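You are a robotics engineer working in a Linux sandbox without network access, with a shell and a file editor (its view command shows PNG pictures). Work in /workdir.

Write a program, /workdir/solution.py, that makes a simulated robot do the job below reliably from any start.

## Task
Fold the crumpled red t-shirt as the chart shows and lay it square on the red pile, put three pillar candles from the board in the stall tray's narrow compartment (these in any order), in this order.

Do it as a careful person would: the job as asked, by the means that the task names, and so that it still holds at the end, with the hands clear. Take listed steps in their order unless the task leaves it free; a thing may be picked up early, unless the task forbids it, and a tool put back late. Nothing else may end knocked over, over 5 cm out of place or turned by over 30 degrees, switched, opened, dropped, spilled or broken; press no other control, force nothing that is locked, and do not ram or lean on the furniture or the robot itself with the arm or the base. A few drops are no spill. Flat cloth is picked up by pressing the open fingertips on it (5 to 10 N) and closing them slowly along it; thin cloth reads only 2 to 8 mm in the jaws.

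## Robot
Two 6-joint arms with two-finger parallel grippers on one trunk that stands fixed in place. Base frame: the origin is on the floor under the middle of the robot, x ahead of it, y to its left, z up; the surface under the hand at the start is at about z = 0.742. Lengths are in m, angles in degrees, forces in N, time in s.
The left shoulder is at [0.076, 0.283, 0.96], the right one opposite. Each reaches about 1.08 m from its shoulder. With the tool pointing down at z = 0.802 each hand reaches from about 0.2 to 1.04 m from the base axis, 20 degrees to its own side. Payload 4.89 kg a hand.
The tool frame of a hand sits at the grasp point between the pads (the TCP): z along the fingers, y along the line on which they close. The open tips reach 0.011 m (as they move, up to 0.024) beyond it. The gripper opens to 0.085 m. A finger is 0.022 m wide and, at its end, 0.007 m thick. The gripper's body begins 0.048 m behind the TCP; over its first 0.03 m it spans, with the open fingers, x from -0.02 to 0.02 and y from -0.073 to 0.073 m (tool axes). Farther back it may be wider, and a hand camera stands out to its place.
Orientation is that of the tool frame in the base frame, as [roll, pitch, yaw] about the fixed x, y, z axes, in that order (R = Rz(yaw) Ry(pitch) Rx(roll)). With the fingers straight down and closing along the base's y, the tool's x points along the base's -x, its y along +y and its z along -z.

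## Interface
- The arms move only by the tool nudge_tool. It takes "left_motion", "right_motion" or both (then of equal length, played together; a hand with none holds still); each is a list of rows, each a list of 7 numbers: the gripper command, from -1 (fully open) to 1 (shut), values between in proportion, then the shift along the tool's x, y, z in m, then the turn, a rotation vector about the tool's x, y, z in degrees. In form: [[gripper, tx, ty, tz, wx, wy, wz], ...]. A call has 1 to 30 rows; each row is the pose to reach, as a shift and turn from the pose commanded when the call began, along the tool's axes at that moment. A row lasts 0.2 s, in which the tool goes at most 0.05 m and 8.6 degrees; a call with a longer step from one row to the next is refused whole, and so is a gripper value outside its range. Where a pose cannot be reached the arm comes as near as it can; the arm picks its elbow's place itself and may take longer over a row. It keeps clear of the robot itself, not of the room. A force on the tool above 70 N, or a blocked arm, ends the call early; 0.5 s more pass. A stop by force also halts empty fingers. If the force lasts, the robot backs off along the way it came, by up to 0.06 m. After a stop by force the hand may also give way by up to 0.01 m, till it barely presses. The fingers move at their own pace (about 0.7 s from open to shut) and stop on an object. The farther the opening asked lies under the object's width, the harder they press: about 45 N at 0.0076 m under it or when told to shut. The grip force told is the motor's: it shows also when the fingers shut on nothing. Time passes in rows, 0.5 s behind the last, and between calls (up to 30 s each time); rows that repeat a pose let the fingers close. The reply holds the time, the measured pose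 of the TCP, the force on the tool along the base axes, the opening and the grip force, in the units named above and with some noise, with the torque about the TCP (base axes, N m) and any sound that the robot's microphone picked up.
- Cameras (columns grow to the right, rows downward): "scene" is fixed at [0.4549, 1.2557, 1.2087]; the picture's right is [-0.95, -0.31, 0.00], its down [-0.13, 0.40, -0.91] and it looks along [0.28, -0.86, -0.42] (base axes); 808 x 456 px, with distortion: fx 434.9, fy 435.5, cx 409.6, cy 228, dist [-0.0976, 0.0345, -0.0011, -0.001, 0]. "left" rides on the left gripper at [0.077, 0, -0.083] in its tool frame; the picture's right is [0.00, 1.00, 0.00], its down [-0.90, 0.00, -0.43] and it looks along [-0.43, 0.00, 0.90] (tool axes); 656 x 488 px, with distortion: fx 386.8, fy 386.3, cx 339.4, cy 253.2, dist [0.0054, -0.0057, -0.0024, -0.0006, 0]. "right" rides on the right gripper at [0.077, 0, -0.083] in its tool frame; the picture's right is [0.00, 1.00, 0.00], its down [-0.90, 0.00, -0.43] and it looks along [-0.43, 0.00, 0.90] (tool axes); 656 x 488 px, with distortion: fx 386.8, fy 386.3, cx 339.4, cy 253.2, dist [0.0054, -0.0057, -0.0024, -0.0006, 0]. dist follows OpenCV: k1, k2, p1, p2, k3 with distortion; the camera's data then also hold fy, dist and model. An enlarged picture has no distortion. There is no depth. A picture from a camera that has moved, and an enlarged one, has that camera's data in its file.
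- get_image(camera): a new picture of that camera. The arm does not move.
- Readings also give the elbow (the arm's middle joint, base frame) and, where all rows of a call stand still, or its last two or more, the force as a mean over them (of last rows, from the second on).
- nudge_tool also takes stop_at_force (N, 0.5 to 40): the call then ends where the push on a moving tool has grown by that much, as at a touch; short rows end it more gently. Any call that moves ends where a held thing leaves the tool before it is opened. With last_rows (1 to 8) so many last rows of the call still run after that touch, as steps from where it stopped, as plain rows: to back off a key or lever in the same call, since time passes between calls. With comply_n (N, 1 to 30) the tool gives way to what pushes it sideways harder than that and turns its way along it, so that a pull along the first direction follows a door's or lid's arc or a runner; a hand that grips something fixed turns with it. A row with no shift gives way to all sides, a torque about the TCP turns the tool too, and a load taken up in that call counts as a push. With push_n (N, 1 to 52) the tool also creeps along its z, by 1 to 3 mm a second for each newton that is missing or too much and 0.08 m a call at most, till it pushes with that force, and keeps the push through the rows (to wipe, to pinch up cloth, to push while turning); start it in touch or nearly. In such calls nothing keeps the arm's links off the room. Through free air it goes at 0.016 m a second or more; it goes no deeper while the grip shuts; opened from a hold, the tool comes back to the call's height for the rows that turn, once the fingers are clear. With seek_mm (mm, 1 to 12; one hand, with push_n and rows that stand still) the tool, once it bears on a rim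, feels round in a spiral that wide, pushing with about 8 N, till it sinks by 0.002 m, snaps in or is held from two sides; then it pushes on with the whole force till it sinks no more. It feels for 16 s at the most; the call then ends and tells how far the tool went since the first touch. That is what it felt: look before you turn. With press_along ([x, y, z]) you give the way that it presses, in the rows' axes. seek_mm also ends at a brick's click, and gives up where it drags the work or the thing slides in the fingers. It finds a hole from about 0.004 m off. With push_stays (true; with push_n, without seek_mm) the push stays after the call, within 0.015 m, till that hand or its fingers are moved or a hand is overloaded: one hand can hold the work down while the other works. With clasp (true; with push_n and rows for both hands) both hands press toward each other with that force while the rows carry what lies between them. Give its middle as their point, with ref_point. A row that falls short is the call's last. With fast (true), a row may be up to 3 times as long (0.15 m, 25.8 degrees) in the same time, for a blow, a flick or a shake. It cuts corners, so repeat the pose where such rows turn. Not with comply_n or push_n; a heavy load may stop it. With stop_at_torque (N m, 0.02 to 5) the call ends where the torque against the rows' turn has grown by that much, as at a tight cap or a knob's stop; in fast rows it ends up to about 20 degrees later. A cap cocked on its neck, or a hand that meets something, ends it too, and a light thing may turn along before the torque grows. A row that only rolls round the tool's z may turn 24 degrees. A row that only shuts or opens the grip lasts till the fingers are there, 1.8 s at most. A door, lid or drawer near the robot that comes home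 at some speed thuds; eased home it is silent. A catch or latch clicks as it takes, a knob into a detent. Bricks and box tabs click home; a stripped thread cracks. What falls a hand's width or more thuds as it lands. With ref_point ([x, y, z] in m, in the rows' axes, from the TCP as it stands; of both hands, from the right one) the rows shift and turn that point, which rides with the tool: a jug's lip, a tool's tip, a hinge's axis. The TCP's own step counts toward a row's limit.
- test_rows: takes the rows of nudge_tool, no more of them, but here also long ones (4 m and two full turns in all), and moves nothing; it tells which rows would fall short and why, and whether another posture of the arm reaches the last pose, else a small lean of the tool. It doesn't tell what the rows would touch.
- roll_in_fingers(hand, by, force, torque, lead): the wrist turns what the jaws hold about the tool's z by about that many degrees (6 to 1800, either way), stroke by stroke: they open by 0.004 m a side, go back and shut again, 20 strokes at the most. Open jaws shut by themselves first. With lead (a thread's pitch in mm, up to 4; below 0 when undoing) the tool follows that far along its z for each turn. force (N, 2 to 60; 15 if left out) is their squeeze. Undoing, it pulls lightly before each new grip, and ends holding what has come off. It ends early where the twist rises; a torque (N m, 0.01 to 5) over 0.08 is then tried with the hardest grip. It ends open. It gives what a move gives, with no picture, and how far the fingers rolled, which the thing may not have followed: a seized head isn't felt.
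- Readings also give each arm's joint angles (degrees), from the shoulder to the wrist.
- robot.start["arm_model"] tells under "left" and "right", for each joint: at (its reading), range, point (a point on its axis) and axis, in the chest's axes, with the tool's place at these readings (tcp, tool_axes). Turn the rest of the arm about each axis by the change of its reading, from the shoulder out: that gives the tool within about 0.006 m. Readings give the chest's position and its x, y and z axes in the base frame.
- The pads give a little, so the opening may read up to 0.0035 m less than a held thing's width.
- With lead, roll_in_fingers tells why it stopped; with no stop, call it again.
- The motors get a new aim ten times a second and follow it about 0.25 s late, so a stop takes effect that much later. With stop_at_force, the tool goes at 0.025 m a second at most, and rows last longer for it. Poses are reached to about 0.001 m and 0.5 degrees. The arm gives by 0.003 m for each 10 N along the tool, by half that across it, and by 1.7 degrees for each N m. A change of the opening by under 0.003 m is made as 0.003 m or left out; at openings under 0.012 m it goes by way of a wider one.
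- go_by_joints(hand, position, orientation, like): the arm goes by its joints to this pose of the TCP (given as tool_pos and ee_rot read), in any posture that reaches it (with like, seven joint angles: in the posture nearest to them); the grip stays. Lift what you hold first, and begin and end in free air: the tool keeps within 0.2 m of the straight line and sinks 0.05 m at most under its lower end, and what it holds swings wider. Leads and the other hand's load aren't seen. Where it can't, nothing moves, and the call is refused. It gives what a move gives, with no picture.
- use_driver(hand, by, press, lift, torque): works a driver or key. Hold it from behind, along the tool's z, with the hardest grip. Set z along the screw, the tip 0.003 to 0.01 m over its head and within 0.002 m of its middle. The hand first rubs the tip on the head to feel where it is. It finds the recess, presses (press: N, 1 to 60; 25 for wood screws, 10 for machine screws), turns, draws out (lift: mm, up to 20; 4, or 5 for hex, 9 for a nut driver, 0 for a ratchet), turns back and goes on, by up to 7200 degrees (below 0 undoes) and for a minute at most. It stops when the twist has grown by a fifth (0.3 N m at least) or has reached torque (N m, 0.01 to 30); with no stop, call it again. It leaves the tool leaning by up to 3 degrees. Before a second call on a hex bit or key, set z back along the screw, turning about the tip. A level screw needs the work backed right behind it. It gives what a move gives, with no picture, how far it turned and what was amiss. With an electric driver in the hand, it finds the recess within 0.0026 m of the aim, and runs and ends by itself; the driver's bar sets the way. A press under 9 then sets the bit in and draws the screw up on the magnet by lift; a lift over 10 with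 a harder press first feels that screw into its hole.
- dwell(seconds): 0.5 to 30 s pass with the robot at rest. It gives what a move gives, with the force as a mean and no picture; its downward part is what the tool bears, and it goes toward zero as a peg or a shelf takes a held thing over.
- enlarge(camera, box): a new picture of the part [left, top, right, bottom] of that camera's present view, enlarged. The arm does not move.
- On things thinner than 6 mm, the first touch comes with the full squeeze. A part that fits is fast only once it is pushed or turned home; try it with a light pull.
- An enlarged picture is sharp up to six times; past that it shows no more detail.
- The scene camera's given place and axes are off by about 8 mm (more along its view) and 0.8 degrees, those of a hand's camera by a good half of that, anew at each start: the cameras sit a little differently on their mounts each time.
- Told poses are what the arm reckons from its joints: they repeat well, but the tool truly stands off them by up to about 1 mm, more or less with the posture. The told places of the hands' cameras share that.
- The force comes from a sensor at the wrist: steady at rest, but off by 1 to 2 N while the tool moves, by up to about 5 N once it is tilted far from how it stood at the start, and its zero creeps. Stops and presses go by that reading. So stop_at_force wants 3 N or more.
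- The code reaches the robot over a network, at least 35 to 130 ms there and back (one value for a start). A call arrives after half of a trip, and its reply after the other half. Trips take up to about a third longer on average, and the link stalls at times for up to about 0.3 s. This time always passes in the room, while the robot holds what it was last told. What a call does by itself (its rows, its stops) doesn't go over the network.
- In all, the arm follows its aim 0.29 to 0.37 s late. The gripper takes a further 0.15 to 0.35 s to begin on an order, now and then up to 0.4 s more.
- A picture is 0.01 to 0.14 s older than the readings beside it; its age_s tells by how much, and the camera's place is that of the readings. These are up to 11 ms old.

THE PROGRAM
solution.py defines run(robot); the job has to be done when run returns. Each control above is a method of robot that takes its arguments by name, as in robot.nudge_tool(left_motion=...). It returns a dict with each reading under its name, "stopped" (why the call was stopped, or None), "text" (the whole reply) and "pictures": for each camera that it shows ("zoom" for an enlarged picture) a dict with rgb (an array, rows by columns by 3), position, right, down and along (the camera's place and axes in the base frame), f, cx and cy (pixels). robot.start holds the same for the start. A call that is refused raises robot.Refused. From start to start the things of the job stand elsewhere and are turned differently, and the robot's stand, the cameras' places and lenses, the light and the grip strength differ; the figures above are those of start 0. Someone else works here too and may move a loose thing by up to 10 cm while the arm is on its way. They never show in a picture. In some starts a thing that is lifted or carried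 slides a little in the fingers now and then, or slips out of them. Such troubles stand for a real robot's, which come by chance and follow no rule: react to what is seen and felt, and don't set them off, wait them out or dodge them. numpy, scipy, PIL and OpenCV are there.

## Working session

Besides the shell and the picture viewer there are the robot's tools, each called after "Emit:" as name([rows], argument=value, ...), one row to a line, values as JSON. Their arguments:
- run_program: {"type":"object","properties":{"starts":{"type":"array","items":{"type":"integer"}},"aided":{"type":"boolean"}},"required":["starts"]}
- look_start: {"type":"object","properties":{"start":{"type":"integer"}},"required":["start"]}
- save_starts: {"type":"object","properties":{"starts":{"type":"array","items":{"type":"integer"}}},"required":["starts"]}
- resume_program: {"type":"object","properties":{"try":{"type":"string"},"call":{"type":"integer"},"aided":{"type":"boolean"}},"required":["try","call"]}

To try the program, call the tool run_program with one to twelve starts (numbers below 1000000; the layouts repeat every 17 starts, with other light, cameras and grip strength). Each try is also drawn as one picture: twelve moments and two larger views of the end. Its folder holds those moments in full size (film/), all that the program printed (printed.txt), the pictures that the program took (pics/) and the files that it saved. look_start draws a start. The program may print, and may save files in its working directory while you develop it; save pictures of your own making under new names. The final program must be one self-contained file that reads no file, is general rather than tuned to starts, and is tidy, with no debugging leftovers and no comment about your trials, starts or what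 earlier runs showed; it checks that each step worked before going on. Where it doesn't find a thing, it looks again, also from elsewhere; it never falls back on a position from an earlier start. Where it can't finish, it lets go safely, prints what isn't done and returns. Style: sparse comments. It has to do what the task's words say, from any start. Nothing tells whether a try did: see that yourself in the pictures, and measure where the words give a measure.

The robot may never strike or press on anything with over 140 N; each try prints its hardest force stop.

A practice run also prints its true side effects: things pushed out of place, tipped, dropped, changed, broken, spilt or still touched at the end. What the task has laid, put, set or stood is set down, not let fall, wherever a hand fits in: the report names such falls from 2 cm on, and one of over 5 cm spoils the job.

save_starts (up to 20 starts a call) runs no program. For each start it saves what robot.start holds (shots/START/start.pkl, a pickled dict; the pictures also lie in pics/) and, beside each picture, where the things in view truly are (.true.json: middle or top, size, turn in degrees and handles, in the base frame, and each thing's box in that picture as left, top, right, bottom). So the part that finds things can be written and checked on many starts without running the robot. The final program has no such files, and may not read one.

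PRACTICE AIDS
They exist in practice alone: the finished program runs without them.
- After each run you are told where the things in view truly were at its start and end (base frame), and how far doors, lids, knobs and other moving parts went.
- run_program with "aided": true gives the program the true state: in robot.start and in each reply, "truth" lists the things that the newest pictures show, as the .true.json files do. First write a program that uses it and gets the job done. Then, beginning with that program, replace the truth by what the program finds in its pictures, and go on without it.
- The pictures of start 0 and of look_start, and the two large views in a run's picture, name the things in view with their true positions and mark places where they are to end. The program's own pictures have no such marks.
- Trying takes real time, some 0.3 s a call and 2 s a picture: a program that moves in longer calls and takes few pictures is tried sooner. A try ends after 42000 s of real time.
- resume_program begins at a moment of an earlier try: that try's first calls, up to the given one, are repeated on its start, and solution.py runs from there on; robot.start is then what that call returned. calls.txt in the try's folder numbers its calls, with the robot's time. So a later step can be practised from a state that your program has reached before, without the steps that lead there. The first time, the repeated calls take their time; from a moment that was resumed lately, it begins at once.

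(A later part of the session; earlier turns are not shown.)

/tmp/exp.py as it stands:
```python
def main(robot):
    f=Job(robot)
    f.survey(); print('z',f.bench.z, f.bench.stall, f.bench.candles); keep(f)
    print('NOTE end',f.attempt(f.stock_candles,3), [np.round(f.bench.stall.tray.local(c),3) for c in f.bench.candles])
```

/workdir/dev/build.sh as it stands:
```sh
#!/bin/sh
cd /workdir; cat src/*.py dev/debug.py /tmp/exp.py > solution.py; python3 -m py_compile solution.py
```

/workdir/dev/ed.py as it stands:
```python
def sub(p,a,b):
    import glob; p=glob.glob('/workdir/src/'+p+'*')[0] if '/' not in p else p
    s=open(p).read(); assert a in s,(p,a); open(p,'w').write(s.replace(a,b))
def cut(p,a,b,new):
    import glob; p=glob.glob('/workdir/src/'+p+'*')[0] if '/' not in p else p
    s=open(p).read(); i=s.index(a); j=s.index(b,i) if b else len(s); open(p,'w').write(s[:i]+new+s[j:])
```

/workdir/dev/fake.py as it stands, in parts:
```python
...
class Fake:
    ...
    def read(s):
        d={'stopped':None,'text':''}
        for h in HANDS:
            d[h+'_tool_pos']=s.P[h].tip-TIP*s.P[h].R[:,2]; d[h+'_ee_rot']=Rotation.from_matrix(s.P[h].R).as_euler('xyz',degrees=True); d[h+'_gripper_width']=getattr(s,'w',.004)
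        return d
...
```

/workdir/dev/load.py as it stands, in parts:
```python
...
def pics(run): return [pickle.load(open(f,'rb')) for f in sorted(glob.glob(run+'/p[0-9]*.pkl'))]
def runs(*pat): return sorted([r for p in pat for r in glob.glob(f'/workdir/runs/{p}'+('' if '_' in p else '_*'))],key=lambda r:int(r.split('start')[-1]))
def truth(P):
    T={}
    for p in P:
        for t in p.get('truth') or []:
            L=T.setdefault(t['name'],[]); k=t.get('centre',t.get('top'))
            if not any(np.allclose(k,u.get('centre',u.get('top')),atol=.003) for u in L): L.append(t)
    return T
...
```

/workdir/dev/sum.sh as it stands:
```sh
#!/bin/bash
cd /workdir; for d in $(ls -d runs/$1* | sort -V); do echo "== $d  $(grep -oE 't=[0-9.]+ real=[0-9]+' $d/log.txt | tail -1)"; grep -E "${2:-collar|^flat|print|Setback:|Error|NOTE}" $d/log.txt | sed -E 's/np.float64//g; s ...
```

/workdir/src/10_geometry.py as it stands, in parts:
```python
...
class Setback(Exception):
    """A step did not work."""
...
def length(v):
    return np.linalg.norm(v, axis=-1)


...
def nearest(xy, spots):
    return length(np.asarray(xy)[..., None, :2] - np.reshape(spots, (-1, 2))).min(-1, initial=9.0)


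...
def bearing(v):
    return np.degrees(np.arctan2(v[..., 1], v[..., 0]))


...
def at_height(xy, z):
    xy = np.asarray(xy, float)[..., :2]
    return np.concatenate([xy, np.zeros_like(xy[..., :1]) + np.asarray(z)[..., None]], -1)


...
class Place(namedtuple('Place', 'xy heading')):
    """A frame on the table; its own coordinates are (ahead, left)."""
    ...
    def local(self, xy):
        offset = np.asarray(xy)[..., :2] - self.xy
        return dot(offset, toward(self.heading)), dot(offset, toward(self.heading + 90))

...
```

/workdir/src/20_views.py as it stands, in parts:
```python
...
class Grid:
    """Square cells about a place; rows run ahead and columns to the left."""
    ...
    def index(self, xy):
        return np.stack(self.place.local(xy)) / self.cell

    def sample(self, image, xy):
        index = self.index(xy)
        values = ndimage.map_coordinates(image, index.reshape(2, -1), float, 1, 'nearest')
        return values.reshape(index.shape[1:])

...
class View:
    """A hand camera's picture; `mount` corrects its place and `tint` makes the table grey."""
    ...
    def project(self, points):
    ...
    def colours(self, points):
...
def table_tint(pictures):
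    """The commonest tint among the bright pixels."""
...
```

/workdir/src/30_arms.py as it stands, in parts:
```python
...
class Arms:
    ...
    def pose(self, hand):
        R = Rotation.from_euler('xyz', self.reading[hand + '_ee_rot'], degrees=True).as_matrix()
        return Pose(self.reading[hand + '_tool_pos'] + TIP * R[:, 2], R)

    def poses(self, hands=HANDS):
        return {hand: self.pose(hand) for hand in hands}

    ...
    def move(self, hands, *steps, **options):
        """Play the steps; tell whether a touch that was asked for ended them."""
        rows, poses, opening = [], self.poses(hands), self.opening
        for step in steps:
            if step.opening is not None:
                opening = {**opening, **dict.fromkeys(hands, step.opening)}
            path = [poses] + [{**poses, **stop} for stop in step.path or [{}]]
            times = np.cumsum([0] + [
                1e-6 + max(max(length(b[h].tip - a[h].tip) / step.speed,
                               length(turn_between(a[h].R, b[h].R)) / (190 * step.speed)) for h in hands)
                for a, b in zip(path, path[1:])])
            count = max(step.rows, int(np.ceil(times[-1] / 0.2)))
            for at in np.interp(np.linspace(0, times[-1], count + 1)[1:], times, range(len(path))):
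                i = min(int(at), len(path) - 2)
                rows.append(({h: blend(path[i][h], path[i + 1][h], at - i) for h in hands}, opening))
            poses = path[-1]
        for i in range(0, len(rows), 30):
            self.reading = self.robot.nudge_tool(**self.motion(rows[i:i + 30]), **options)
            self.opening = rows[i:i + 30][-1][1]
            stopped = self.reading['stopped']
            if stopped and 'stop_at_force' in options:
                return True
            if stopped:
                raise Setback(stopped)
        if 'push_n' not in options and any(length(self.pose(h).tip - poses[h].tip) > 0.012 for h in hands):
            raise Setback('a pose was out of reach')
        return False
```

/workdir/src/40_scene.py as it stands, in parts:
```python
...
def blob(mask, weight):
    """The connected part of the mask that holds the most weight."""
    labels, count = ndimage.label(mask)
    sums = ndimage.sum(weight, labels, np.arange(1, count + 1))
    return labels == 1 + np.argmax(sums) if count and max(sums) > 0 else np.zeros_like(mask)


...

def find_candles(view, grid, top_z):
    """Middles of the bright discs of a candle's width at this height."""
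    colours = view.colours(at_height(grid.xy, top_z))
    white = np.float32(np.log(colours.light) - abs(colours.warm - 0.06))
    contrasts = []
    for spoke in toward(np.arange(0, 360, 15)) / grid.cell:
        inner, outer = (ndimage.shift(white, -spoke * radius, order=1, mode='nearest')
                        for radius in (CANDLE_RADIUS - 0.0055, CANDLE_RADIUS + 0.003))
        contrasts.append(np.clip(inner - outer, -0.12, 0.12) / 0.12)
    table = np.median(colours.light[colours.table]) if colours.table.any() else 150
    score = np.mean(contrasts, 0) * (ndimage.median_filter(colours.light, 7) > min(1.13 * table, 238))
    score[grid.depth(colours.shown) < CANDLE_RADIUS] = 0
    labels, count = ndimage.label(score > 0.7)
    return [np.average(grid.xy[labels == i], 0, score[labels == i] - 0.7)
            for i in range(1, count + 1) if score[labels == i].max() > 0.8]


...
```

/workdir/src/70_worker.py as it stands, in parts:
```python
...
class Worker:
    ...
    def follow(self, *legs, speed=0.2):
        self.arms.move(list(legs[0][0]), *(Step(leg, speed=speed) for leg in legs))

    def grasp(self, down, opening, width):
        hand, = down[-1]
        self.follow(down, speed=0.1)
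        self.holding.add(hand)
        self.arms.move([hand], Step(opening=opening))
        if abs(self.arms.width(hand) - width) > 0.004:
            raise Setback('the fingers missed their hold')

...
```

```bash
cd /workdir; dev/sum.sh 046 "NOTE|CRASH|Error"; sed -n 20,60p runs/046_start48/log.txt | cut -c1-200
```

```text
== runs/046_start39  t=93.6 real=98
NOTE the candle did not touch down
NOTE the fingers missed their hold
NOTE the candle is not where it was
NOTE end the candle is not where it was [([-0.02 , -0.029]), ([-0.025, -0.819]), ([ 0.015, -0.76 ]), ([ 0.054, -0.702])]
== runs/046_start48  t=80.1 real=82
NOTE the fingers missed their hold
NOTE the fingers missed their hold
NOTE the fingers missed their hold
NOTE end the fingers missed their hold [([-0.032,  0.002]), ([ 0.154, -0.775]), ([ 0.139, -0.707]), ([ 0.123, -0.639])]
z 0.7380003655396418 Stall(tray=Place(xy=array([0.778, 0.4  ]), heading=np.float64(-20.019820788315666)), pile=Box(place=Place(xy=array([0.805, 0.388]), heading=np.float64(-19.77895237974592)), ahead=
  [see_stall/overlook/travel] t=36.7 real=34 l: p=[0.7604, 0.4006, 1.2007] F=[-0.2, 0.6, 0.3] w=0.0853 r: p=[0.3689, -0.4793, 1.1728] F=[-0.1, 0.0, -0.6] w=0.0853
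pic 10 left main/stock_candles/see_stall/overlook []
  [see_candles/overlook/travel] t=39.2 real=36 l: p=[0.6996, 0.4529, 1.1397] F=[0.0, 0.4, -0.2] w=0.0853 r: p=[0.3698, -0.4804, 1.1746] F=[-0.6, -0.1, -0.3] w=0.0853
pic 11 left main/stock_candles/see_candles/overlook []
  [see_candles/overlook/travel] t=41.8 real=39 l: p=[0.7846, 0.4149, 1.1419] F=[0.1, 0.4, -0.6] w=0.0853 r: p=[0.3703, -0.4795, 1.1736] F=[0.0, -0.2, -0.8] w=0.0853
pic 12 left main/stock_candles/loose_candle/see_candles/overlook []
  route l: yaw 0 leans [0, 0, 0, 0, 0, 0, 0]
  [stock_candles/move_candle/travel] t=45.0 real=41 l: p=[0.7601, 0.4112, 0.9015] F=[0.4, 0.0, 0.3] w=0.0853 r: p=[0.3698, -0.4802, 1.1744] F=[-0.1, 0.4, -0.5] w=0.0853
pic 13 left main/stock_candles/move_candle []
  [move_candle/grasp/follow] t=47.1 real=44 l: p=[0.7498, 0.4126, 0.8019] F=[-0.1, -0.1, 0.1] w=0.0853
  [stock_candles/move_candle/grasp] t=49.3 real=47 l: p=[0.7498, 0.4125, 0.8037] F=[-0.49, -0.27, 3.3] w=0.0424
NOTE the fingers missed their hold
  [main/let_go] t=50.2 real=48 l: p=[0.7498, 0.4125, 0.8037] F=[-0.47, -0.3, 4.03] w=0.0424
  [main/let_go/release] t=52.1 real=52 l: p=[0.7495, 0.4125, 0.9022] F=[0.0, 0.0, 0.0] w=0.0624
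  [see_stall/overlook/travel] t=54.4 real=53 l: p=[0.7618, 0.3998, 1.2014] F=[0.2, -0.1, 0.1] w=0.0853 r: p=[0.3699, -0.48, 1.1738] F=[0.3, 0.5, -0.7] w=0.0853
pic 14 left main/stock_candles/see_stall/overlook []
  [see_candles/overlook/travel] t=56.0 real=55 l: p=[0.6982, 0.4535, 1.1397] F=[0.3, 0.8, 0.2] w=0.0853 r: p=[0.3699, -0.4798, 1.1738] F=[0.1, 0.3, -0.3] w=0.0853
pic 15 left main/stock_candles/see_candles/overlook []
  [see_candles/overlook/travel] t=57.7 real=57 l: p=[0.7854, 0.4153, 1.1406] F=[0.0, 0.3, -0.1] w=0.0853 r: p=[0.3705, -0.4809, 1.174] F=[0.0, 0.4, -0.8] w=0.0853
pic 16 left main/stock_candles/loose_candle/see_candles/overlook []
  route l: yaw 0 leans [0, 0, 0, 0, 0, 0, 0]
  [stock_candles/move_candle/travel] t=60.2 real=59 l: p=[0.759, 0.4103, 0.9033] F=[0.3, -0.4, 0.5] w=0.0853 r: p=[0.3702, -0.4792, 1.1739] F=[0.1, -0.3, -0.7] w=0.0853
pic 17 left main/stock_candles/move_candle []
  [move_candle/grasp/follow] t=62.3 real=62 l: p=[0.7501, 0.4123, 0.8014] F=[0.0, 0.1, 0.4] w=0.0853
  [stock_candles/move_candle/grasp] t=64.9 real=65 l: p=[0.7499, 0.4123, 0.8036] F=[-0.58, -0.03, 3.29] w=0.0403
NOTE the fingers missed their hold
  [main/let_go] t=65.8 real=67 l: p=[0.7499, 0.4123, 0.8036] F=[-0.89, -0.03, 4.84] w=0.0403
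  [main/let_go/release] t=68.6 real=71 l: p=[0.7496, 0.4122, 0.9017] F=[0.0, -0.1, 0.2] w=0.0624
  [see_stall/overlook/travel] t=70.8 real=73 l: p=[0.7601, 0.402, 1.2015] F=[0.2, -0.1, -0.2] w=0.0853 r: p=[0.3693, -0.4806, 1.1739] F=[0.3, 0.2, -1.2] w=0.0853
pic 18 left main/stock_candles/see_stall/overlook []
  [see_candles/overlook/travel] t=72.3 real=74 l: p=[0.6975, 0.4514, 1.1394] F=[0.5, 0.2, 0.0] w=0.0853 r: p=[0.3699, -0.4797, 1.1742] F=[-0.1, 0.1, -0.6] w=0.0853
pic 19 left main/stock_candles/see_candles/overlook []
  [see_candles/overlook/travel] t=74.1 real=76 l: p=[0.7857, 0.414, 1.1402] F=[-0.1, 0.2, 0.3] w=0.0853 r: p=[0.3704, -0.4799, 1.1739] F=[0.4, -0.2, -0.4] w=0.0853
pic 20 left main/stock_candles/loose_candle/see_candles/overlook []
  route l: yaw 0 leans [0, 0, 0, 0, 0, 0, 0]
  [stock_candles/move_candle/travel] t=76.5 real=79 l: p=[0.7608, 0.413, 0.9031] F=[-0.1, 0.3, 0.3] w=0.0853 r: p=[0.37, -0.4802, 1.1741] F=[0.1, 0.0, -0.9] w=0.0853
pic 21 left main/stock_candles/move_candle []
  [move_candle/grasp/follow] t=78.5 real=81 l: p=[0.7502, 0.4127, 0.8021] F=[0.5, 0.1, 0.8] w=0.0853
  [stock_candles/move_candle/grasp] t=80.1 real=82 l: p=[0.7497, 0.413, 0.804] F=[-0.29, 0.05, 2.9] w=0.0424
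NOTE the fingers missed their hold
```

```bash
cd /workdir && cat > /tmp/e.py <<'E'
exec(open('/workdir/dev/ed.py').read())
sub('40',"    contrasts = []\n","    middle, contrasts = ndimage.median_filter(white, 7), []\n")
sub('40',"contrasts.append(np.clip(inner - outer, -0.12, 0.12) / 0.12)","contrasts.append(np.clip(inner - outer, -0.12, 0.12 * (inner > middle - 0.2)) / 0.12)")
E
python3 /tmp/e.py; cat > /tmp/c.py <<'E'
exec(open('/workdir/dev/load.py').read())
M=pickle.load(open('/tmp/mounts.pkl','rb'))
fine=Grid(Place(np.array([0.65, 0.0]), 0), 0.5, 0.8, 0.0025)
for run in runs('036','037'):
    P=pics(run); T=truth(P); zt=T['pillar candle'][0]['foot_top_z'][0]-.009; C=[t['centre'][:2] for t in T['pillar candle']]
    tint={h:table_tint([p for p in P if p['cam']==h]) for h in HANDS}
    S=[xy for p in P for xy in find_candles(View(p,M[run][p['cam']],tint[p['cam']]),fine,zt+.084)]
    print(run[-2:],[int((length(np.array(S)-c)<.02).sum()) for c in C],int((nearest(S,C)>.02).sum()),end='; ')
E
python3 /tmp/c.py; dev/build.sh
```

```text
t0 [3, 3, 4] 0; t1 [4, 4, 3] 1; t2 [2, 4, 3] 0; t3 [3, 4, 1] 0; t4 [3, 4, 1] 0; t5 [3, 4, 2] 0; t6 [3, 2, 4] 0; t7 [2, 4, 3] 1; t8 [3, 2, 3] 0; t9 [2, 2, 1] 0; 10 [1, 4, 4] 0; 11 [2, 2, 2] 0; 12 [2, 1, 0] 0; 13 [2, 3, 4] 0; 14 [3, 2, 3] 0; 15 [1, 3, 4] 0; 16 [1, 2, 4] 0; 
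```

Emit:
run_program(starts=[48,39])

```text
start 48: the program ran to its end; ended at 159 s after 72 calls; force stops 0; side effects: none; picture: runs/047_start48/film.png
truly, at the start (base frame, m): red t-shirt middle [0.975, -0.414, 0.764], its own corners (two of the hem, then the upper outer ends) [[0.953, -0.492, 0.743], [0.868, -0.342, 0.743], [0.997, -0.348, 0.743], [0.989, -0.434, 0.742]], the middle of its top edge [0.999, -0.346, 0.743], 19% lying open; pillar candle middle [0.671, -0.314, 0.784], turned 173.0 degrees; stall tray's narrow compartment top [0.644, 0.45, 0.743], turned -110.0 degrees; pillar candle middle [0.663, -0.385, 0.784], turned 173.0 degrees; pillar candle middle [0.68, -0.242, 0.784], turned 173.0 degrees; board middle [0.672, -0.304, 0.742], turned 173.0 degrees
truly, at the end (base frame, m): red t-shirt middle [0.975, -0.414, 0.764], its own corners (two of the hem, then the upper outer ends) [[0.953, -0.492, 0.743], [0.868, -0.342, 0.743], [0.997, -0.348, 0.743], [0.989, -0.434, 0.742]], the middle of its top edge [0.999, -0.346, 0.743], 19% lying open; pillar candle middle [0.669, 0.519, 0.781], turned -75.0 degrees; pillar candle middle [0.646, 0.451, 0.781], turned -49.0 degrees; pillar candle middle [0.62, 0.381, 0.781], turned -120.0 degrees; folded red t-shirt middle [0.808, 0.39, 0.775], turned -109.0 degrees; stall tray middle [0.779, 0.401, 0.749], turned -110.0 degrees; folded red t-shirt middle [0.814, 0.384, 0.754], turned -111.0 degrees

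start 39: the program ran to its end; ended at 127 s after 62 calls; force stops 0; side effects: none; picture: runs/047_start39/film.png
truly, at the start (base frame, m): red t-shirt middle [0.721, -0.372, 0.764], its own corners (two of the hem, then the upper outer ends) [[0.654, -0.418, 0.743], [0.685, -0.248, 0.743], [0.78, -0.336, 0.743], [0.719, -0.396, 0.743]], the middle of its top edge [0.783, -0.335, 0.743], 19% lying open; pillar candle middle [0.501, -0.076, 0.784], turned 95.0 degrees; stall tray's narrow compartment top [0.994, 0.524, 0.744], turned -141.0 degrees; pillar candle middle [0.573, -0.07, 0.784], turned 95.0 degrees; pillar candle middle [0.429, -0.083, 0.784], turned 95.0 degrees; plastic tray middle [0.697, -0.371, 0.756], turned -127.0 degrees; tealight leaflet middle [0.553, -0.827, 1.25], turned -133.0 degrees
truly, at the end (base frame, m): red t-shirt middle [0.721, -0.372, 0.764], its own corners (two of the hem, then the upper outer ends) [[0.654, -0.418, 0.743], [0.685, -0.248, 0.743], [0.78, -0.336, 0.743], [0.719, -0.396, 0.743]], the middle of its top edge [0.783, -0.335, 0.743], 19% lying open; pillar candle middle [1.047, 0.571, 0.781], turned -130.0 degrees; stall tray's narrow compartment top [0.994, 0.524, 0.744], turned -141.0 degrees; pillar candle middle [0.992, 0.525, 0.781], turned 141.0 degrees; pillar candle middle [0.937, 0.479, 0.781], turned 140.0 degrees; tealight leaflet middle [0.553, -0.827, 1.25], turned -133.0 degrees; folded red t-shirt middle [1.104, 0.388, 0.775], turned -140.0 degrees; stall tray middle [1.084, 0.412, 0.749], turned -141.0 degrees
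```

```bash
cd /workdir; dev/sum.sh 047 "NOTE|CRASH|Error"
```

```text
== runs/047_start39  t=127.2 real=111
NOTE end None [([-0.146, -0.075]), ([-0.147, -0.004]), ([-0.148,  0.067])]
== runs/047_start48  t=159.3 real=148
NOTE a pose was out of reach
NOTE a pose was out of reach
NOTE end None [([-0.145, -0.073]), ([-0.144,  0.001]), ([-0.144,  0.071])]
```

```bash
cd /workdir; grep -B3 -A2 "NOTE a pose" runs/047_start48/log.txt | cut -c1-330; sed -n 21,45p runs/047_start39/log.txt | cut -c1-170
```

```text
  [stock_candles/move_candle/travel] t=55.1 real=54 l: p=[0.6811, -0.2397, 0.9064] F=[0.0, -0.4, 0.4] w=0.0853 r: p=[0.3714, -0.4802, 1.1725] F=[0.3, -0.1, -0.9] w=0.0853
pic 13 left main/stock_candles/move_candle []
  [move_candle/grasp/follow] t=57.2 real=56 l: p=[0.6788, -0.2453, 0.8231] F=[-2.3, -0.4, 32.9] w=0.0861
NOTE a pose was out of reach
  [see_stall/overlook/travel] t=62.5 real=59 l: p=[0.7621, 0.3841, 1.2134] F=[0.5, 0.2, 0.1] w=0.0853 r: p=[0.3701, -0.4814, 1.1734] F=[0.3, 0.1, -0.7] w=0.0853
NOTE a pose was out of reach
  [see_stall/overlook/travel] t=64.3 real=61 l: p=[0.7619, 0.4006, 1.2014] F=[0.0, 0.4, -0.2] w=0.0853 r: p=[0.37, -0.4801, 1.1744] F=[0.4, 0.0, -0.8] w=0.0853
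pic 14 left main/stock_candles/see_stall/overlook []
  [see_stall/overlook/travel] t=38.7 real=35 l: p=[0.9005, 0.4138, 1.1621] F=[-0.1, 0.3, -0.7] w=0.0852 r: p=[0.3683, -0.4793, 1.1722] F=[0.3, 0.0, 0.1] w=0.0852
pic 10 left main/stock_candles/see_stall/overlook []
  [see_candles/overlook/travel] t=40.3 real=36 l: p=[0.8779, 0.5114, 1.1267] F=[-0.1, -0.2, 0.0] w=0.0852 r: p=[0.37, -0.4801, 1.174] F=[0.1, 0.1, 0.0] w=0.0852
pic 11 left main/stock_candles/see_candles/overlook []
  [see_candles/overlook/travel] t=44.7 real=40 l: p=[0.37, 0.4795, 1.1749] F=[0.0, 0.4, -0.4] w=0.0852 r: p=[0.6162, -0.0397, 1.1412] F=[-0.4, 0.5, -0.1] w=0.0852
pic 12 right main/stock_candles/loose_candle/see_candles/overlook []
  route l: yaw 22 leans [30, 30, 30, 30, 30, 30, 30]
  [stock_candles/move_candle/travel] t=52.8 real=48 l: p=[0.573, -0.0684, 0.9021] F=[0.1, 0.5, -0.8] w=0.0852 r: p=[0.3697, -0.4799, 1.1719] F=[0.0, 0.0, 0.0] w=0.0852
pic 13 left main/stock_candles/move_candle []
  [move_candle/grasp/follow] t=55.8 real=50 l: p=[0.57, -0.073, 0.8012] F=[0.0, 0.6, -0.7] w=0.0852
  [stock_candles/move_candle/grasp] t=57.6 real=51 l: p=[0.57, -0.0729, 0.8013] F=[-0.14, 0.69, -0.66] w=0.0468
  [stock_candles/move_candle/follow] t=63.4 real=57 l: p=[1.0509, 0.5687, 0.8189] F=[1.0, 0.4, -1.1] w=0.0468
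  [main/stock_candles/move_candle] t=66.0 real=60 l: p=[1.0501, 0.5696, 0.7987] F=[1.0, 0.7, 0.5] w=0.0468 stopped in row 10 (left hand): the force on the tool changed by
  [stock_candles/move_candle/release] t=67.9 real=61 l: p=[1.0481, 0.5711, 0.8828] F=[-0.2, -0.2, -0.7] w=0.062
  [see_stall/overlook/travel] t=72.7 real=64 l: p=[0.8998, 0.414, 1.1657] F=[0.2, -0.2, -0.5] w=0.0848 r: p=[0.3701, -0.4793, 1.1741] F=[0.1, -0.1, -0.4] w=0.0852
pic 14 left main/stock_candles/see_stall/overlook []
  [see_candles/overlook/travel] t=74.3 real=65 l: p=[0.8778, 0.5104, 1.1277] F=[0.0, -0.3, -0.2] w=0.0848 r: p=[0.3699, -0.4803, 1.1741] F=[0.0, 0.0, -0.1] w=0.0852
pic 15 left main/stock_candles/see_candles/overlook []
  [see_candles/overlook/travel] t=77.9 real=68 l: p=[0.3697, 0.4771, 1.1751] F=[-0.7, -0.7, 0.1] w=0.0848 r: p=[0.5422, -0.0417, 1.1405] F=[-0.7, 0.3, -0.1] w=0.0852
pic 16 right main/stock_candles/loose_candle/see_candles/overlook []
  route l: yaw 0 leans [10, 10, 10, 10, 10, 10, 10]
  [stock_candles/move_candle/travel] t=82.9 real=73 l: p=[0.4979, -0.0757, 0.9024] F=[-0.1, 0.7, 0.0] w=0.0848 r: p=[0.3697, -0.48, 1.1761] F=[0.2, -0.1, -0.3] w=0.0852
pic 17 left main/stock_candles/move_candle []
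  [move_candle/grasp/follow] t=85.1 real=74 l: p=[0.4976, -0.0766, 0.8028] F=[-0.3, -0.1, 0.0] w=0.0848
  [stock_candles/move_candle/grasp] t=86.6 real=76 l: p=[0.4975, -0.0766, 0.8028] F=[-0.44, -0.12, 0.04] w=0.0472
```

```bash
cd /workdir; ASP=.744 python3 dev/sheet.py 047_start48 3 420 13 16 17;  grep -A12 "pic 16" runs/047_start48/log.txt | cut -c1-150; sed -n 17,24p runs/047_start48/calls.txt | cut -c1-200
```

```text
pic 16 right main/stock_candles/loose_candle/see_candles/overlook []
  route l: yaw 68 leans [0, 0, 0, 0, 0, 0, 0]
  [stock_candles/move_candle/travel] t=74.9 real=69 l: p=[0.6803, -0.2193, 0.9057] F=[0.2, -0.1, 0.2] w=0.0853 r: p=[0.3707, -0.4812, 1.1748] F=[0.2, 
pic 17 left main/stock_candles/move_candle []
  [move_candle/grasp/follow] t=77.0 real=71 l: p=[0.6801, -0.2206, 0.8018] F=[0.0, -0.2, 0.3] w=0.0853
  [stock_candles/move_candle/grasp] t=79.4 real=73 l: p=[0.6799, -0.2208, 0.802] F=[0.19, -0.24, 0.43] w=0.0468
  [stock_candles/move_candle/follow] t=84.8 real=78 l: p=[0.6704, 0.5192, 0.8193] F=[0.3, 0.2, -0.6] w=0.0468
  [main/stock_candles/move_candle] t=87.2 real=81 l: p=[0.6696, 0.5187, 0.7989] F=[-0.1, -0.2, 1.9] w=0.0468 stopped in row 9 (left hand): the force o
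  [stock_candles/move_candle/release] t=89.6 real=83 l: p=[0.6687, 0.5193, 0.883] F=[0.0, -0.2, 0.4] w=0.0624
  [see_stall/overlook/travel] t=94.7 real=86 l: p=[0.7629, 0.4006, 1.2008] F=[-0.1, 0.0, -0.1] w=0.0853 r: p=[0.3701, -0.4794, 1.1739] F=[0.2, 0.6, -0
pic 18 left main/stock_candles/see_stall/overlook []
  [see_candles/overlook/travel] t=96.5 real=87 l: p=[0.6989, 0.4517, 1.1387] F=[0.4, 0.4, 0.3] w=0.0853 r: p=[0.3698, -0.4805, 1.174] F=[0.2, 0.0, -0.
pic 19 left main/stock_candles/see_candles/overlook []
17 25.4 s nudge_tool
18 33.9 s nudge_tool
19 34.0 s get_image
20 37.1 s nudge_tool
21 37.2 s get_image
22 38.7 s nudge_tool
23 38.8 s get_image
24 42.6 s nudge_tool
```

View /tmp/a.png

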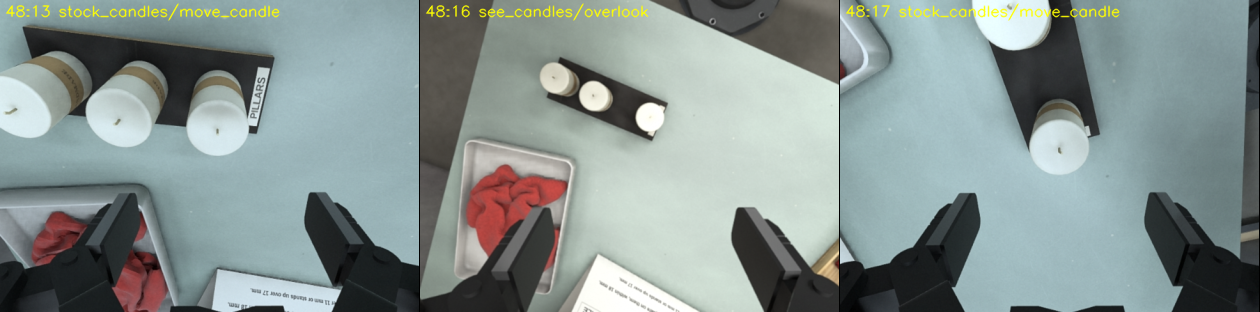

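```bash
cd /workdir; cat > /tmp/c2.py <<'E'
exec(open('/workdir/dev/load.py').read())
import inspect
src=open('/workdir/src/40_scene.py').read(); i=src.index('def find_candles'); j=src.index('    labels, count',i)
exec(src[i:j].replace('find_candles','fc')+'    return np.mean(contrasts,0),ndimage.median_filter(colours.light, 7),table,colours.warm\n')
for run in runs('047_start48'):
    S=pickle.load(open(run+'/state.pkl','rb'))
    for n in (9,12,13,16):
        p=pickle.load(open(f'{run}/p{n:03d}.pkl','rb')); v=View(p,S['mounts'][p['cam']],S['tints'][p['cam']])
        g=Grid(Place(np.array([.67,-.31]),0),.2,.2,.002); sc,li,t,w=fc(v,g,S['bench']['z']+.084)
        print(n,p['cam'],'table',t,[(sc[length(g.xy-c)<.01].max().round(2),g.sample(li,np.array(c)).round()) for c in ([0.68, -0.242],[0.671, -0.314],[0.663, -0.385])])
E
python3 /tmp/c2.py
```

```text
9 right table 185.69588470458984 [(np.float64(1.0), np.float64(241.0)), (np.float64(1.0), np.float64(226.0)), (np.float64(1.0), np.float64(211.0))]
12 right table 172.27613830566406 [(np.float64(1.0), np.float64(223.0)), (np.float64(1.0), np.float64(207.0)), (np.float64(1.0), np.float64(185.0))]
13 left table 177.829345703125 [(np.float64(0.98), np.float64(231.0)), (np.float64(0.99), np.float64(221.0)), (np.float64(0.79), np.float64(235.0))]
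16 right table 198.30078125 [(np.float64(-0.04), np.float64(182.0)), (np.float64(1.0), np.float64(235.0)), (np.float64(1.0), np.float64(213.0))]
```

```bash
cd /workdir && cat > /tmp/e.py <<'E'
exec(open('/workdir/dev/ed.py').read())
sub('40',"(ndimage.median_filter(colours.light, 7) > min(1.13 * table, 238))","(middle > np.log(0.8 * table))")
sub('40',"score[labels == i].max() > 0.8]","score[labels == i].max() > 0.82]")
cut('30',"        if 'push_n' not in options and any(",None,'''        if 'push_n' not in options and self.short_of(poses):
            self.reading = self.robot.dwell(seconds=0.6)
            if self.short_of(poses):
                raise Setback('a pose was not reached')
        return False

    def short_of(self, poses):
        return any(length(self.pose(hand).tip - pose.tip) > 0.012 for hand, pose in poses.items())
''')
sub('70','''        self.follow(down, speed=0.1)
        self.holding.add(hand)
''','''        self.holding.add(hand)
        self.follow(down, speed=0.1)
''')
E
python3 /tmp/e.py; python3 /tmp/c.py
```

```text
t0 [3, 3, 4] 0; t1 [4, 4, 3] 0; t2 [2, 4, 3] 1; t3 [3, 4, 1] 0; t4 [3, 4, 1] 0; t5 [3, 4, 2] 0; t6 [3, 2, 4] 0; t7 [2, 4, 3] 0; t8 [3, 2, 3] 1; t9 [2, 2, 1] 2; 10 [1, 4, 4] 0; 11 [2, 2, 2] 1; 12 [2, 1, 0] 0; 13 [2, 3, 4] 0; 14 [3, 2, 3] 0; 15 [1, 3, 4] 3; 16 [1, 2, 4] 1; 
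```

```bash
cd /workdir && sed -i 's/np.log(0.8 \* table)/np.log(0.88 * table)/' src/40_scene.py && dev/build.sh
```

```text
(no output)
```

Emit:
run_program(starts=[102,104,109,110,111,114,116,118])

```text
start 102: the program ran to its end; ended at 113 s after 62 calls; force stops 0; side effects: none; picture: runs/048_start102/film.png
truly, at the start (base frame, m): red t-shirt middle [0.846, -0.015, 0.758], its own corners (two of the hem, then the upper outer ends) [[0.81, -0.088, 0.736], [0.754, 0.076, 0.736], [0.88, 0.046, 0.736], [0.856, -0.037, 0.736]], the middle of its top edge [0.882, 0.048, 0.737], 19% lying open; pillar candle middle [0.541, 0.056, 0.777], turned -43.0 degrees; stall tray's narrow compartment top [0.689, 0.737, 0.737], turned -102.0 degrees; pillar candle middle [0.59, 0.109, 0.777], turned -43.0 degrees; pillar candle middle [0.639, 0.161, 0.777], turned -43.0 degrees; folded red t-shirt middle [0.861, 0.702, 0.768], turned -101.0 degrees; stall tray middle [0.83, 0.708, 0.742], turned -102.0 degrees; board middle [0.583, 0.101, 0.735], turned -43.0 degrees; folded red t-shirt middle [0.871, 0.703, 0.747], turned -102.0 degrees; plastic tray middle [0.825, -0.025, 0.749], turned -98.0 degrees
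truly, at the end (base frame, m): red t-shirt middle [0.846, -0.015, 0.758], its own corners (two of the hem, then the upper outer ends) [[0.81, -0.088, 0.736], [0.754, 0.076, 0.736], [0.88, 0.046, 0.736], [0.856, -0.037, 0.736]], the middle of its top edge [0.882, 0.048, 0.737], 19% lying open; pillar candle middle [0.699, 0.81, 0.774], turned 97.0 degrees; stall tray's narrow compartment top [0.689, 0.737, 0.737], turned -102.0 degrees; pillar candle middle [0.688, 0.741, 0.774], turned 9.0 degrees; pillar candle middle [0.674, 0.667, 0.774], turned 25.0 degrees; folded red t-shirt middle [0.861, 0.702, 0.768], turned -101.0 degrees; stall tray middle [0.83, 0.708, 0.742], turned -102.0 degrees; folded red t-shirt middle [0.871, 0.703, 0.747], turned -102.0 degrees

start 104: the program ran to its end; ended at 123 s after 62 calls; force stops 0; side effects: none; picture: runs/048_start104/film.png
truly, at the start (base frame, m): red t-shirt middle [1.002, -0.556, 0.773], its own corners (two of the hem, then the upper outer ends) [[0.974, -0.632, 0.752], [0.901, -0.475, 0.752], [1.03, -0.492, 0.752], [1.014, -0.577, 0.751]], the middle of its top edge [1.031, -0.49, 0.752], 19% lying open; pillar candle middle [0.642, -0.544, 0.793], turned 157.0 degrees; stall tray's narrow compartment top [0.738, 0.235, 0.752], turned -102.0 degrees; pillar candle middle [0.699, -0.412, 0.793], turned 157.0 degrees; pillar candle middle [0.67, -0.478, 0.793], turned 157.0 degrees; board middle [0.674, -0.469, 0.751], turned 157.0 degrees
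truly, at the end (base frame, m): red t-shirt middle [1.002, -0.556, 0.773], its own corners (two of the hem, then the upper outer ends) [[0.974, -0.632, 0.752], [0.901, -0.475, 0.752], [1.03, -0.492, 0.752], [1.014, -0.577, 0.751]], the middle of its top edge [1.031, -0.49, 0.752], 19% lying open; pillar candle middle [0.759, 0.31, 0.79], turned -75.0 degrees; stall tray's narrow compartment top [0.738, 0.235, 0.752], turned -102.0 degrees; pillar candle middle [0.737, 0.233, 0.79], turned 132.0 degrees; pillar candle middle [0.642, -0.544, 0.793], turned 157.0 degrees; folded red t-shirt middle [0.91, 0.199, 0.784], turned -101.0 degrees; stall tray middle [0.879, 0.205, 0.757], turned -102.0 degrees; folded red t-shirt middle [0.918, 0.2, 0.763], turned -102.0 degrees

start 109: the program ran to its end; ended at 133 s after 62 calls; force stops 0; side effects: none; picture: runs/048_start109/film.png
truly, at the start (base frame, m): red t-shirt middle [0.937, -0.35, 0.763], its own corners (two of the hem, then the upper outer ends) [[0.923, -0.43, 0.742], [0.824, -0.288, 0.742], [0.953, -0.282, 0.741], [0.953, -0.369, 0.741]], the middle of its top edge [0.954, -0.28, 0.742], 19% lying open; pillar candle middle [0.617, -0.376, 0.783], turned 42.0 degrees; stall tray's narrow compartment top [0.433, 0.257, 0.742], turned -81.0 degrees; pillar candle middle [0.568, -0.322, 0.783], turned 42.0 degrees; pillar candle middle [0.519, -0.269, 0.783], turned 42.0 degrees; board middle [0.575, -0.33, 0.741], turned 42.0 degrees; folded red t-shirt middle [0.606, 0.284, 0.773], turned -80.0 degrees; stall tray middle [0.575, 0.28, 0.747], turned -81.0 degrees; folded red t-shirt middle [0.613, 0.288, 0.753], turned -82.0 degrees
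truly, at the end (base frame, m): red t-shirt middle [0.937, -0.35, 0.763], its own corners (two of the hem, then the upper outer ends) [[0.923, -0.43, 0.742], [0.824, -0.288, 0.742], [0.953, -0.282, 0.741], [0.953, -0.369, 0.741]], the middle of its top edge [0.954, -0.28, 0.742], 19% lying open; pillar candle middle [0.421, 0.329, 0.78], turned 88.0 degrees; stall tray's narrow compartment top [0.433, 0.257, 0.742], turned -81.0 degrees; pillar candle middle [0.434, 0.259, 0.78], turned 177.0 degrees; pillar candle middle [0.446, 0.187, 0.78], turned 133.0 degrees; folded red t-shirt middle [0.606, 0.284, 0.773], turned -80.0 degrees; stall tray middle [0.575, 0.28, 0.747], turned -81.0 degrees; folded red t-shirt middle [0.613, 0.288, 0.753], turned -82.0 degrees

start 110: the program ran to its end; ended at 95 s after 49 calls; force stops 0; side effects: none; picture: runs/048_start110/film.png
truly, at the start (base frame, m): red t-shirt middle [0.823, 0.08, 0.774], its own corners (two of the hem, then the upper outer ends) [[0.794, 0.004, 0.753], [0.724, 0.162, 0.753], [0.852, 0.143, 0.752], [0.835, 0.059, 0.752]], the middle of its top edge [0.854, 0.145, 0.753], 19% lying open; pillar candle middle [0.576, 0.126, 0.794], turned -56.0 degrees; stall tray's narrow compartment top [0.473, 0.814, 0.753], turned -98.0 degrees; pillar candle middle [0.456, 0.046, 0.794], turned -56.0 degrees; pillar candle middle [0.516, 0.086, 0.794], turned -56.0 degrees; board middle [0.508, 0.081, 0.752], turned -56.0 degrees; folded red t-shirt middle [0.647, 0.791, 0.784], turned -97.0 degrees; folded red t-shirt middle [0.653, 0.787, 0.763], turned -98.0 degrees; stall tray middle [0.616, 0.795, 0.758], turned -98.0 degrees; plastic tray middle [0.803, 0.068, 0.765],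 turned -93.0 degrees
truly, at the end (base frame, m): red t-shirt middle [0.823, 0.08, 0.774], its own corners (two of the hem, then the upper outer ends) [[0.794, 0.004, 0.753], [0.724, 0.162, 0.753], [0.852, 0.143, 0.752], [0.835, 0.059, 0.752]], the middle of its top edge [0.854, 0.145, 0.753], 19% lying open; pillar candle middle [0.486, 0.888, 0.791], turned 101.0 degrees; stall tray's narrow compartment top [0.473, 0.814, 0.753], turned -98.0 degrees; pillar candle middle [0.473, 0.815, 0.791], turned 12.0 degrees; pillar candle middle [0.456, 0.046, 0.794], turned -56.0 degrees; folded red t-shirt middle [0.647, 0.791, 0.784], turned -97.0 degrees; stall tray middle [0.616, 0.795, 0.758], turned -98.0 degrees; folded red t-shirt middle [0.653, 0.787, 0.763], turned -98.0 degrees

start 111: the program ran to its end; ended at 122 s after 62 calls; force stops 0; side effects: none; picture: runs/048_start111/film.png
truly, at the start (base frame, m): red t-shirt middle [0.926, -0.652, 0.759], its own corners (two of the hem, then the upper outer ends) [[0.885, -0.722, 0.737], [0.841, -0.555, 0.737], [0.965, -0.594, 0.737], [0.935, -0.675, 0.737]], the middle of its top edge [0.967, -0.592, 0.738], 19% lying open; pillar candle middle [0.564, -0.476, 0.778], turned -170.0 degrees; stall tray's narrow compartment top [0.705, 0.175, 0.738], turned -100.0 degrees; pillar candle middle [0.552, -0.405, 0.778], turned -170.0 degrees; pillar candle middle [0.576, -0.547, 0.778], turned -170.0 degrees; board middle [0.562, -0.466, 0.736], turned -170.0 degrees
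truly, at the end (base frame, m): red t-shirt middle [0.926, -0.652, 0.759], its own corners (two of the hem, then the upper outer ends) [[0.885, -0.722, 0.737], [0.841, -0.555, 0.737], [0.965, -0.594, 0.737], [0.935, -0.675, 0.737]], the middle of its top edge [0.967, -0.592, 0.738], 19% lying open; pillar candle middle [0.717, 0.25, 0.775], turned -58.0 degrees; stall tray's narrow compartment top [0.705, 0.175, 0.738], turned -100.0 degrees; pillar candle middle [0.707, 0.176, 0.775], turned 167.0 degrees; pillar candle middle [0.691, 0.104, 0.775], turned -103.0 degrees; folded red t-shirt middle [0.877, 0.143, 0.769], turned -100.0 degrees; stall tray middle [0.846, 0.149, 0.743], turned -100.0 degrees; folded red t-shirt middle [0.888, 0.146, 0.748], turned -101.0 degrees

start 114: the program ran to its end; ended at 119 s after 62 calls; force stops 0; side effects: none; picture: runs/048_start114/film.png
truly, at the start (base frame, m): red t-shirt middle [0.735, -0.347, 0.767], its own corners (two of the hem, then the upper outer ends) [[0.695, -0.417, 0.746], [0.648, -0.251, 0.746], [0.772, -0.288, 0.746], [0.744, -0.369, 0.746]], the middle of its top edge [0.774, -0.286, 0.746], 19% lying open; pillar candle middle [0.435, -0.25, 0.787], turned 76.0 degrees; stall tray's narrow compartment top [0.468, 0.497, 0.747], turned -106.0 degrees; pillar candle middle [0.366, -0.233, 0.787], turned 76.0 degrees; pillar candle middle [0.296, -0.215, 0.787], turned 76.0 degrees; plastic tray middle [0.713, -0.355, 0.759], turned -101.0 degrees; board middle [0.375, -0.235, 0.745], turned 76.0 degrees
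truly, at the end (base frame, m): red t-shirt middle [0.735, -0.347, 0.767], its own corners (two of the hem, then the upper outer ends) [[0.695, -0.417, 0.746], [0.648, -0.251, 0.746], [0.772, -0.288, 0.746], [0.744, -0.369, 0.746]], the middle of its top edge [0.774, -0.286, 0.746], 19% lying open; pillar candle middle [0.491, 0.567, 0.784], turned 101.0 degrees; pillar candle middle [0.469, 0.496, 0.784], turned 168.0 degrees; pillar candle middle [0.452, 0.427, 0.784], turned 144.0 degrees; folded red t-shirt middle [0.637, 0.449, 0.778], turned -105.0 degrees; stall tray middle [0.607, 0.458, 0.752], turned -106.0 degrees; folded red t-shirt middle [0.643, 0.446, 0.757], turned -106.0 degrees

start 116: the program ran to its end; ended at 92 s after 49 calls; force stops 0; side effects: none; picture: runs/048_start116/film.png
truly, at the start (base frame, m): red t-shirt middle [1.114, -0.529, 0.757], its own corners (two of the hem, then the upper outer ends) [[1.092, -0.607, 0.736], [1.006, -0.457, 0.736], [1.136, -0.464, 0.735], [1.128, -0.549, 0.735]], the middle of its top edge [1.137, -0.461, 0.736], 19% lying open; pillar candle middle [0.81, -0.429, 0.777], turned 173.0 degrees; stall tray's narrow compartment top [0.782, 0.334, 0.736], turned -110.0 degrees; pillar candle middle [0.802, -0.5, 0.777], turned 173.0 degrees; pillar candle middle [0.818, -0.357, 0.777], turned 173.0 degrees; board middle [0.811, -0.419, 0.735], turned 173.0 degrees
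truly, at the end (base frame, m): red t-shirt middle [1.114, -0.529, 0.757], its own corners (two of the hem, then the upper outer ends) [[1.092, -0.607, 0.736], [1.006, -0.457, 0.736], [1.136, -0.464, 0.735], [1.128, -0.549, 0.735]], the middle of its top edge [1.137, -0.461, 0.736], 19% lying open; pillar candle middle [0.783, 0.34, 0.774], turned -33.0 degrees; stall tray's narrow compartment top [0.782, 0.334, 0.736], turned -110.0 degrees; pillar candle middle [0.802, -0.5, 0.777], turned 173.0 degrees; pillar candle middle [0.81, -0.429, 0.777], turned 173.0 degrees; folded red t-shirt middle [0.947, 0.275, 0.767], turned -109.0 degrees; stall tray middle [0.918, 0.286, 0.741], turned -110.0 degrees; folded red t-shirt middle [0.953, 0.268, 0.747], turned -111.0 degrees

start 118: the program ran to its end; ended at 136 s after 62 calls; force stops 0; side effects: none; picture: runs/048_start118/film.png
truly, at the start (base frame, m): red t-shirt middle [0.899, -0.335, 0.767], its own corners (two of the hem, then the upper outer ends) [[0.882, -0.414, 0.745], [0.788, -0.269, 0.745], [0.918, -0.268, 0.745], [0.915, -0.354, 0.745]], the middle of its top edge [0.919, -0.265, 0.746], 19% lying open; pillar candle middle [0.599, -0.455, 0.786], turned 7.0 degrees; stall tray's narrow compartment top [0.336, 0.35, 0.746], turned -70.0 degrees; pillar candle middle [0.59, -0.384, 0.786], turned 7.0 degrees; pillar candle middle [0.581, -0.312, 0.786], turned 7.0 degrees; board middle [0.592, -0.394, 0.744], turned 7.0 degrees
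truly, at the end (base frame, m): red t-shirt middle [0.899, -0.335, 0.767], its own corners (two of the hem, then the upper outer ends) [[0.882, -0.414, 0.745], [0.788, -0.269, 0.745], [0.918, -0.268, 0.745], [0.915, -0.354, 0.745]], the middle of its top edge [0.919, -0.265, 0.746], 19% lying open; pillar candle middle [0.309, 0.419, 0.783], turned 98.0 degrees; stall tray's narrow compartment top [0.336, 0.35, 0.746], turned -70.0 degrees; pillar candle middle [0.336, 0.353, 0.783], turned 30.0 degrees; pillar candle middle [0.359, 0.284, 0.783], turned 120.0 degrees; folded red t-shirt middle [0.501, 0.41, 0.777], turned -69.0 degrees; stall tray middle [0.471, 0.4, 0.751], turned -70.0 degrees; folded red t-shirt middle [0.508, 0.42, 0.756], turned -70.0 degrees
```

```bash
cd /workdir; dev/sum.sh 048 "NOTE|CRASH|Error"
```

```text
== runs/048_start102  t=112.6 real=110
NOTE end None [([-0.146, -0.071]), ([-0.147,  0.002]), ([-0.151,  0.071])]
== runs/048_start104  t=122.6 real=125
NOTE stopped in row 5 (right hand): the held thing left the tool; the commanded pose is now the measured one
NOTE end None [([-0.151, -0.066]), ([-0.146, -0.002]), ([-0.14 ,  0.077]), ([-0.082, -0.783])]
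== runs/048_start109  t=133.2 real=117
NOTE end None [([-0.147,  0.071]), ([-0.146,  0.001]), ([-0.146, -0.071])]
== runs/048_start110  t=95.2 real=99
NOTE end None [([-0.144, -0.071]), ([-0.145, -0.   ]), ([-0.143,  0.073]), ([-0.06 , -0.763])]
== runs/048_start111  t=122.0 real=126
NOTE end None [([-0.146, -0.071]), ([-0.143,  0.001]), ([-0.147,  0.074])]
== runs/048_start114  t=118.6 real=119
NOTE end None [([-0.145, -0.071]), ([-0.147, -0.001]), ([-0.145,  0.072])]
== runs/048_start116  t=91.8 real=86
NOTE end None [([-0.15 , -0.071]), ([-0.145,  0.004]), ([-0.15 ,  0.058]), ([ 0.159, -0.779]), ([ 0.142, -0.708])]
== runs/048_start118  t=136.1 real=124
NOTE end None [([-0.146,  0.071]), ([-0.144,  0.   ]), ([-0.147, -0.072])]
```

```bash
cd /workdir; grep -B3 -A3 "NOTE stopped" runs/048_start104/log.txt | cut -c1-260; cat > /tmp/c3.py <<'E'
exec(open('/workdir/dev/load.py').read())
TR={102:[[0.541, 0.056],[0.59, 0.109],[0.639, 0.161]],109:[[0.617, -0.376],[0.568, -0.322],[0.519, -0.269]],110:[[0.576, 0.126],[0.456, 0.046],[0.516, 0.086]],111:[[0.564, -0.476],[0.552, -0.405],[0.576, -0.547]],114:[[0.435, -0.25],[0.366, -0.233],[0.296, -0.215]],116:[[0.81, -0.429],[0.802, -0.5],[0.818, -0.357]],118:[[0.599, -0.455],[0.59, -0.384],[0.581, -0.312]]}
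E={}; col=[]
for run in runs('048'):
    k=int(run.split('start')[-1]); S=pickle.load(open(run+'/state.pkl','rb')); z=S['bench']['z']
    for p in pics(run):
        v=View(p,S['mounts'][p['cam']],S['tints'][p['cam']])
        if k in TR and 'move_candle' in p['tag']:
            c=min(np.array(TR[k]),key=lambda c:length(c-p['reading'][p['cam']+'_tool_pos'][:2])); g=Grid(Place(c,0),.06,.06,.002)
            for h in (.084,.08,.076):
                f=[x for x in find_candles(v,g,z+h) if length(x-c)<.02]
                if f: E.setdefault(h,[]).append(Place(c,bearing(c-v.eye[:2])).local(f[0]))
        if 'see_candles' in p['tag']:
            g=Grid(Place(v.eye[:2],0),.3,.3,.002); C=v.colours(at_height(g.xy,z+.08)); t=np.median(C.light[C.table])
            for x in find_candles(v,g,z+.08):
                u,w=v.project(at_height(x,z+.08)).astype(int); r,gg,b=(np.median(v.rgb[w-7:w+8,u-7:u+8].reshape(-1,3),0)+4)/v.tint
                col.append((np.log(r/gg),np.log(b/gg),gg/t))
for h,e in E.items(): print(h,len(e),np.mean(e,0),np.std(e,0))
col=np.array(col); col=col[col[:,1].argsort()]; print(len(col)); print(col[:9]); print(col[9:].min(0),col[9:].max(0))
E
python3 /tmp/c3.py
```

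```text
  [move_candle/grasp/follow] t=49.2 real=63 r: p=[0.6997, -0.4075, 0.8106] F=[0.6, -0.1, -4.0] w=0.0853
  [stock_candles/move_candle/grasp] t=50.7 real=64 r: p=[0.6997, -0.4074, 0.8107] F=[0.59, 0.01, -3.61] w=0.0471
  [stock_candles/move_candle/follow] t=52.3 real=66 r: p=[0.703, -0.3582, 0.9061] F=[0.1, 0.5, -3.2] w=0.0415 stopped in row 5 (right hand): the held thing left the tool; the commanded pose is now the measured one
NOTE stopped in row 5 (right hand): the held thing left the tool; the commanded pose is now the measured one
  [main/let_go] t=57.8 real=69 r: p=[0.7033, -0.358, 0.7864] F=[0.6, -0.2, -3.4] w=0.0415
  [main/let_go/release] t=59.7 real=70 r: p=[0.703, -0.358, 0.8868] F=[0.8, 0.1, -3.8] w=0.0623
  [see_stall/overlook/travel] t=62.9 real=72 l: p=[0.7929, 0.2285, 1.2015] F=[-0.4, 0.2, 0.5] w=0.0853 r: p=[0.37, -0.4789, 1.1741] F=[0.2, 1.1, 0.5] w=0.0853
0.084 18 [-0.0014 -0.    ] [0.0018 0.0009]
0.08 18 [0.0004 0.0001] [0.0019 0.0009]
0.076 17 [0.0024 0.0001] [0.0018 0.0009]
120
[[ 0.1837 -0.224   1.0011]
 [ 0.1887 -0.2115  1.0402]
 [ 0.1843 -0.2082  1.0416]
 [ 0.1905 -0.2068  1.0007]
 [ 0.1842 -0.2068  1.0439]
 [ 0.1836 -0.2064  1.04  ]
 [ 0.184  -0.2053  1.0019]
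 [ 0.1858 -0.2036  1.0422]
 [ 0.1894 -0.2036  1.0018]]
[ 0.0143 -0.2029  0.9845] [0.1886 0.0517 1.3711]
```

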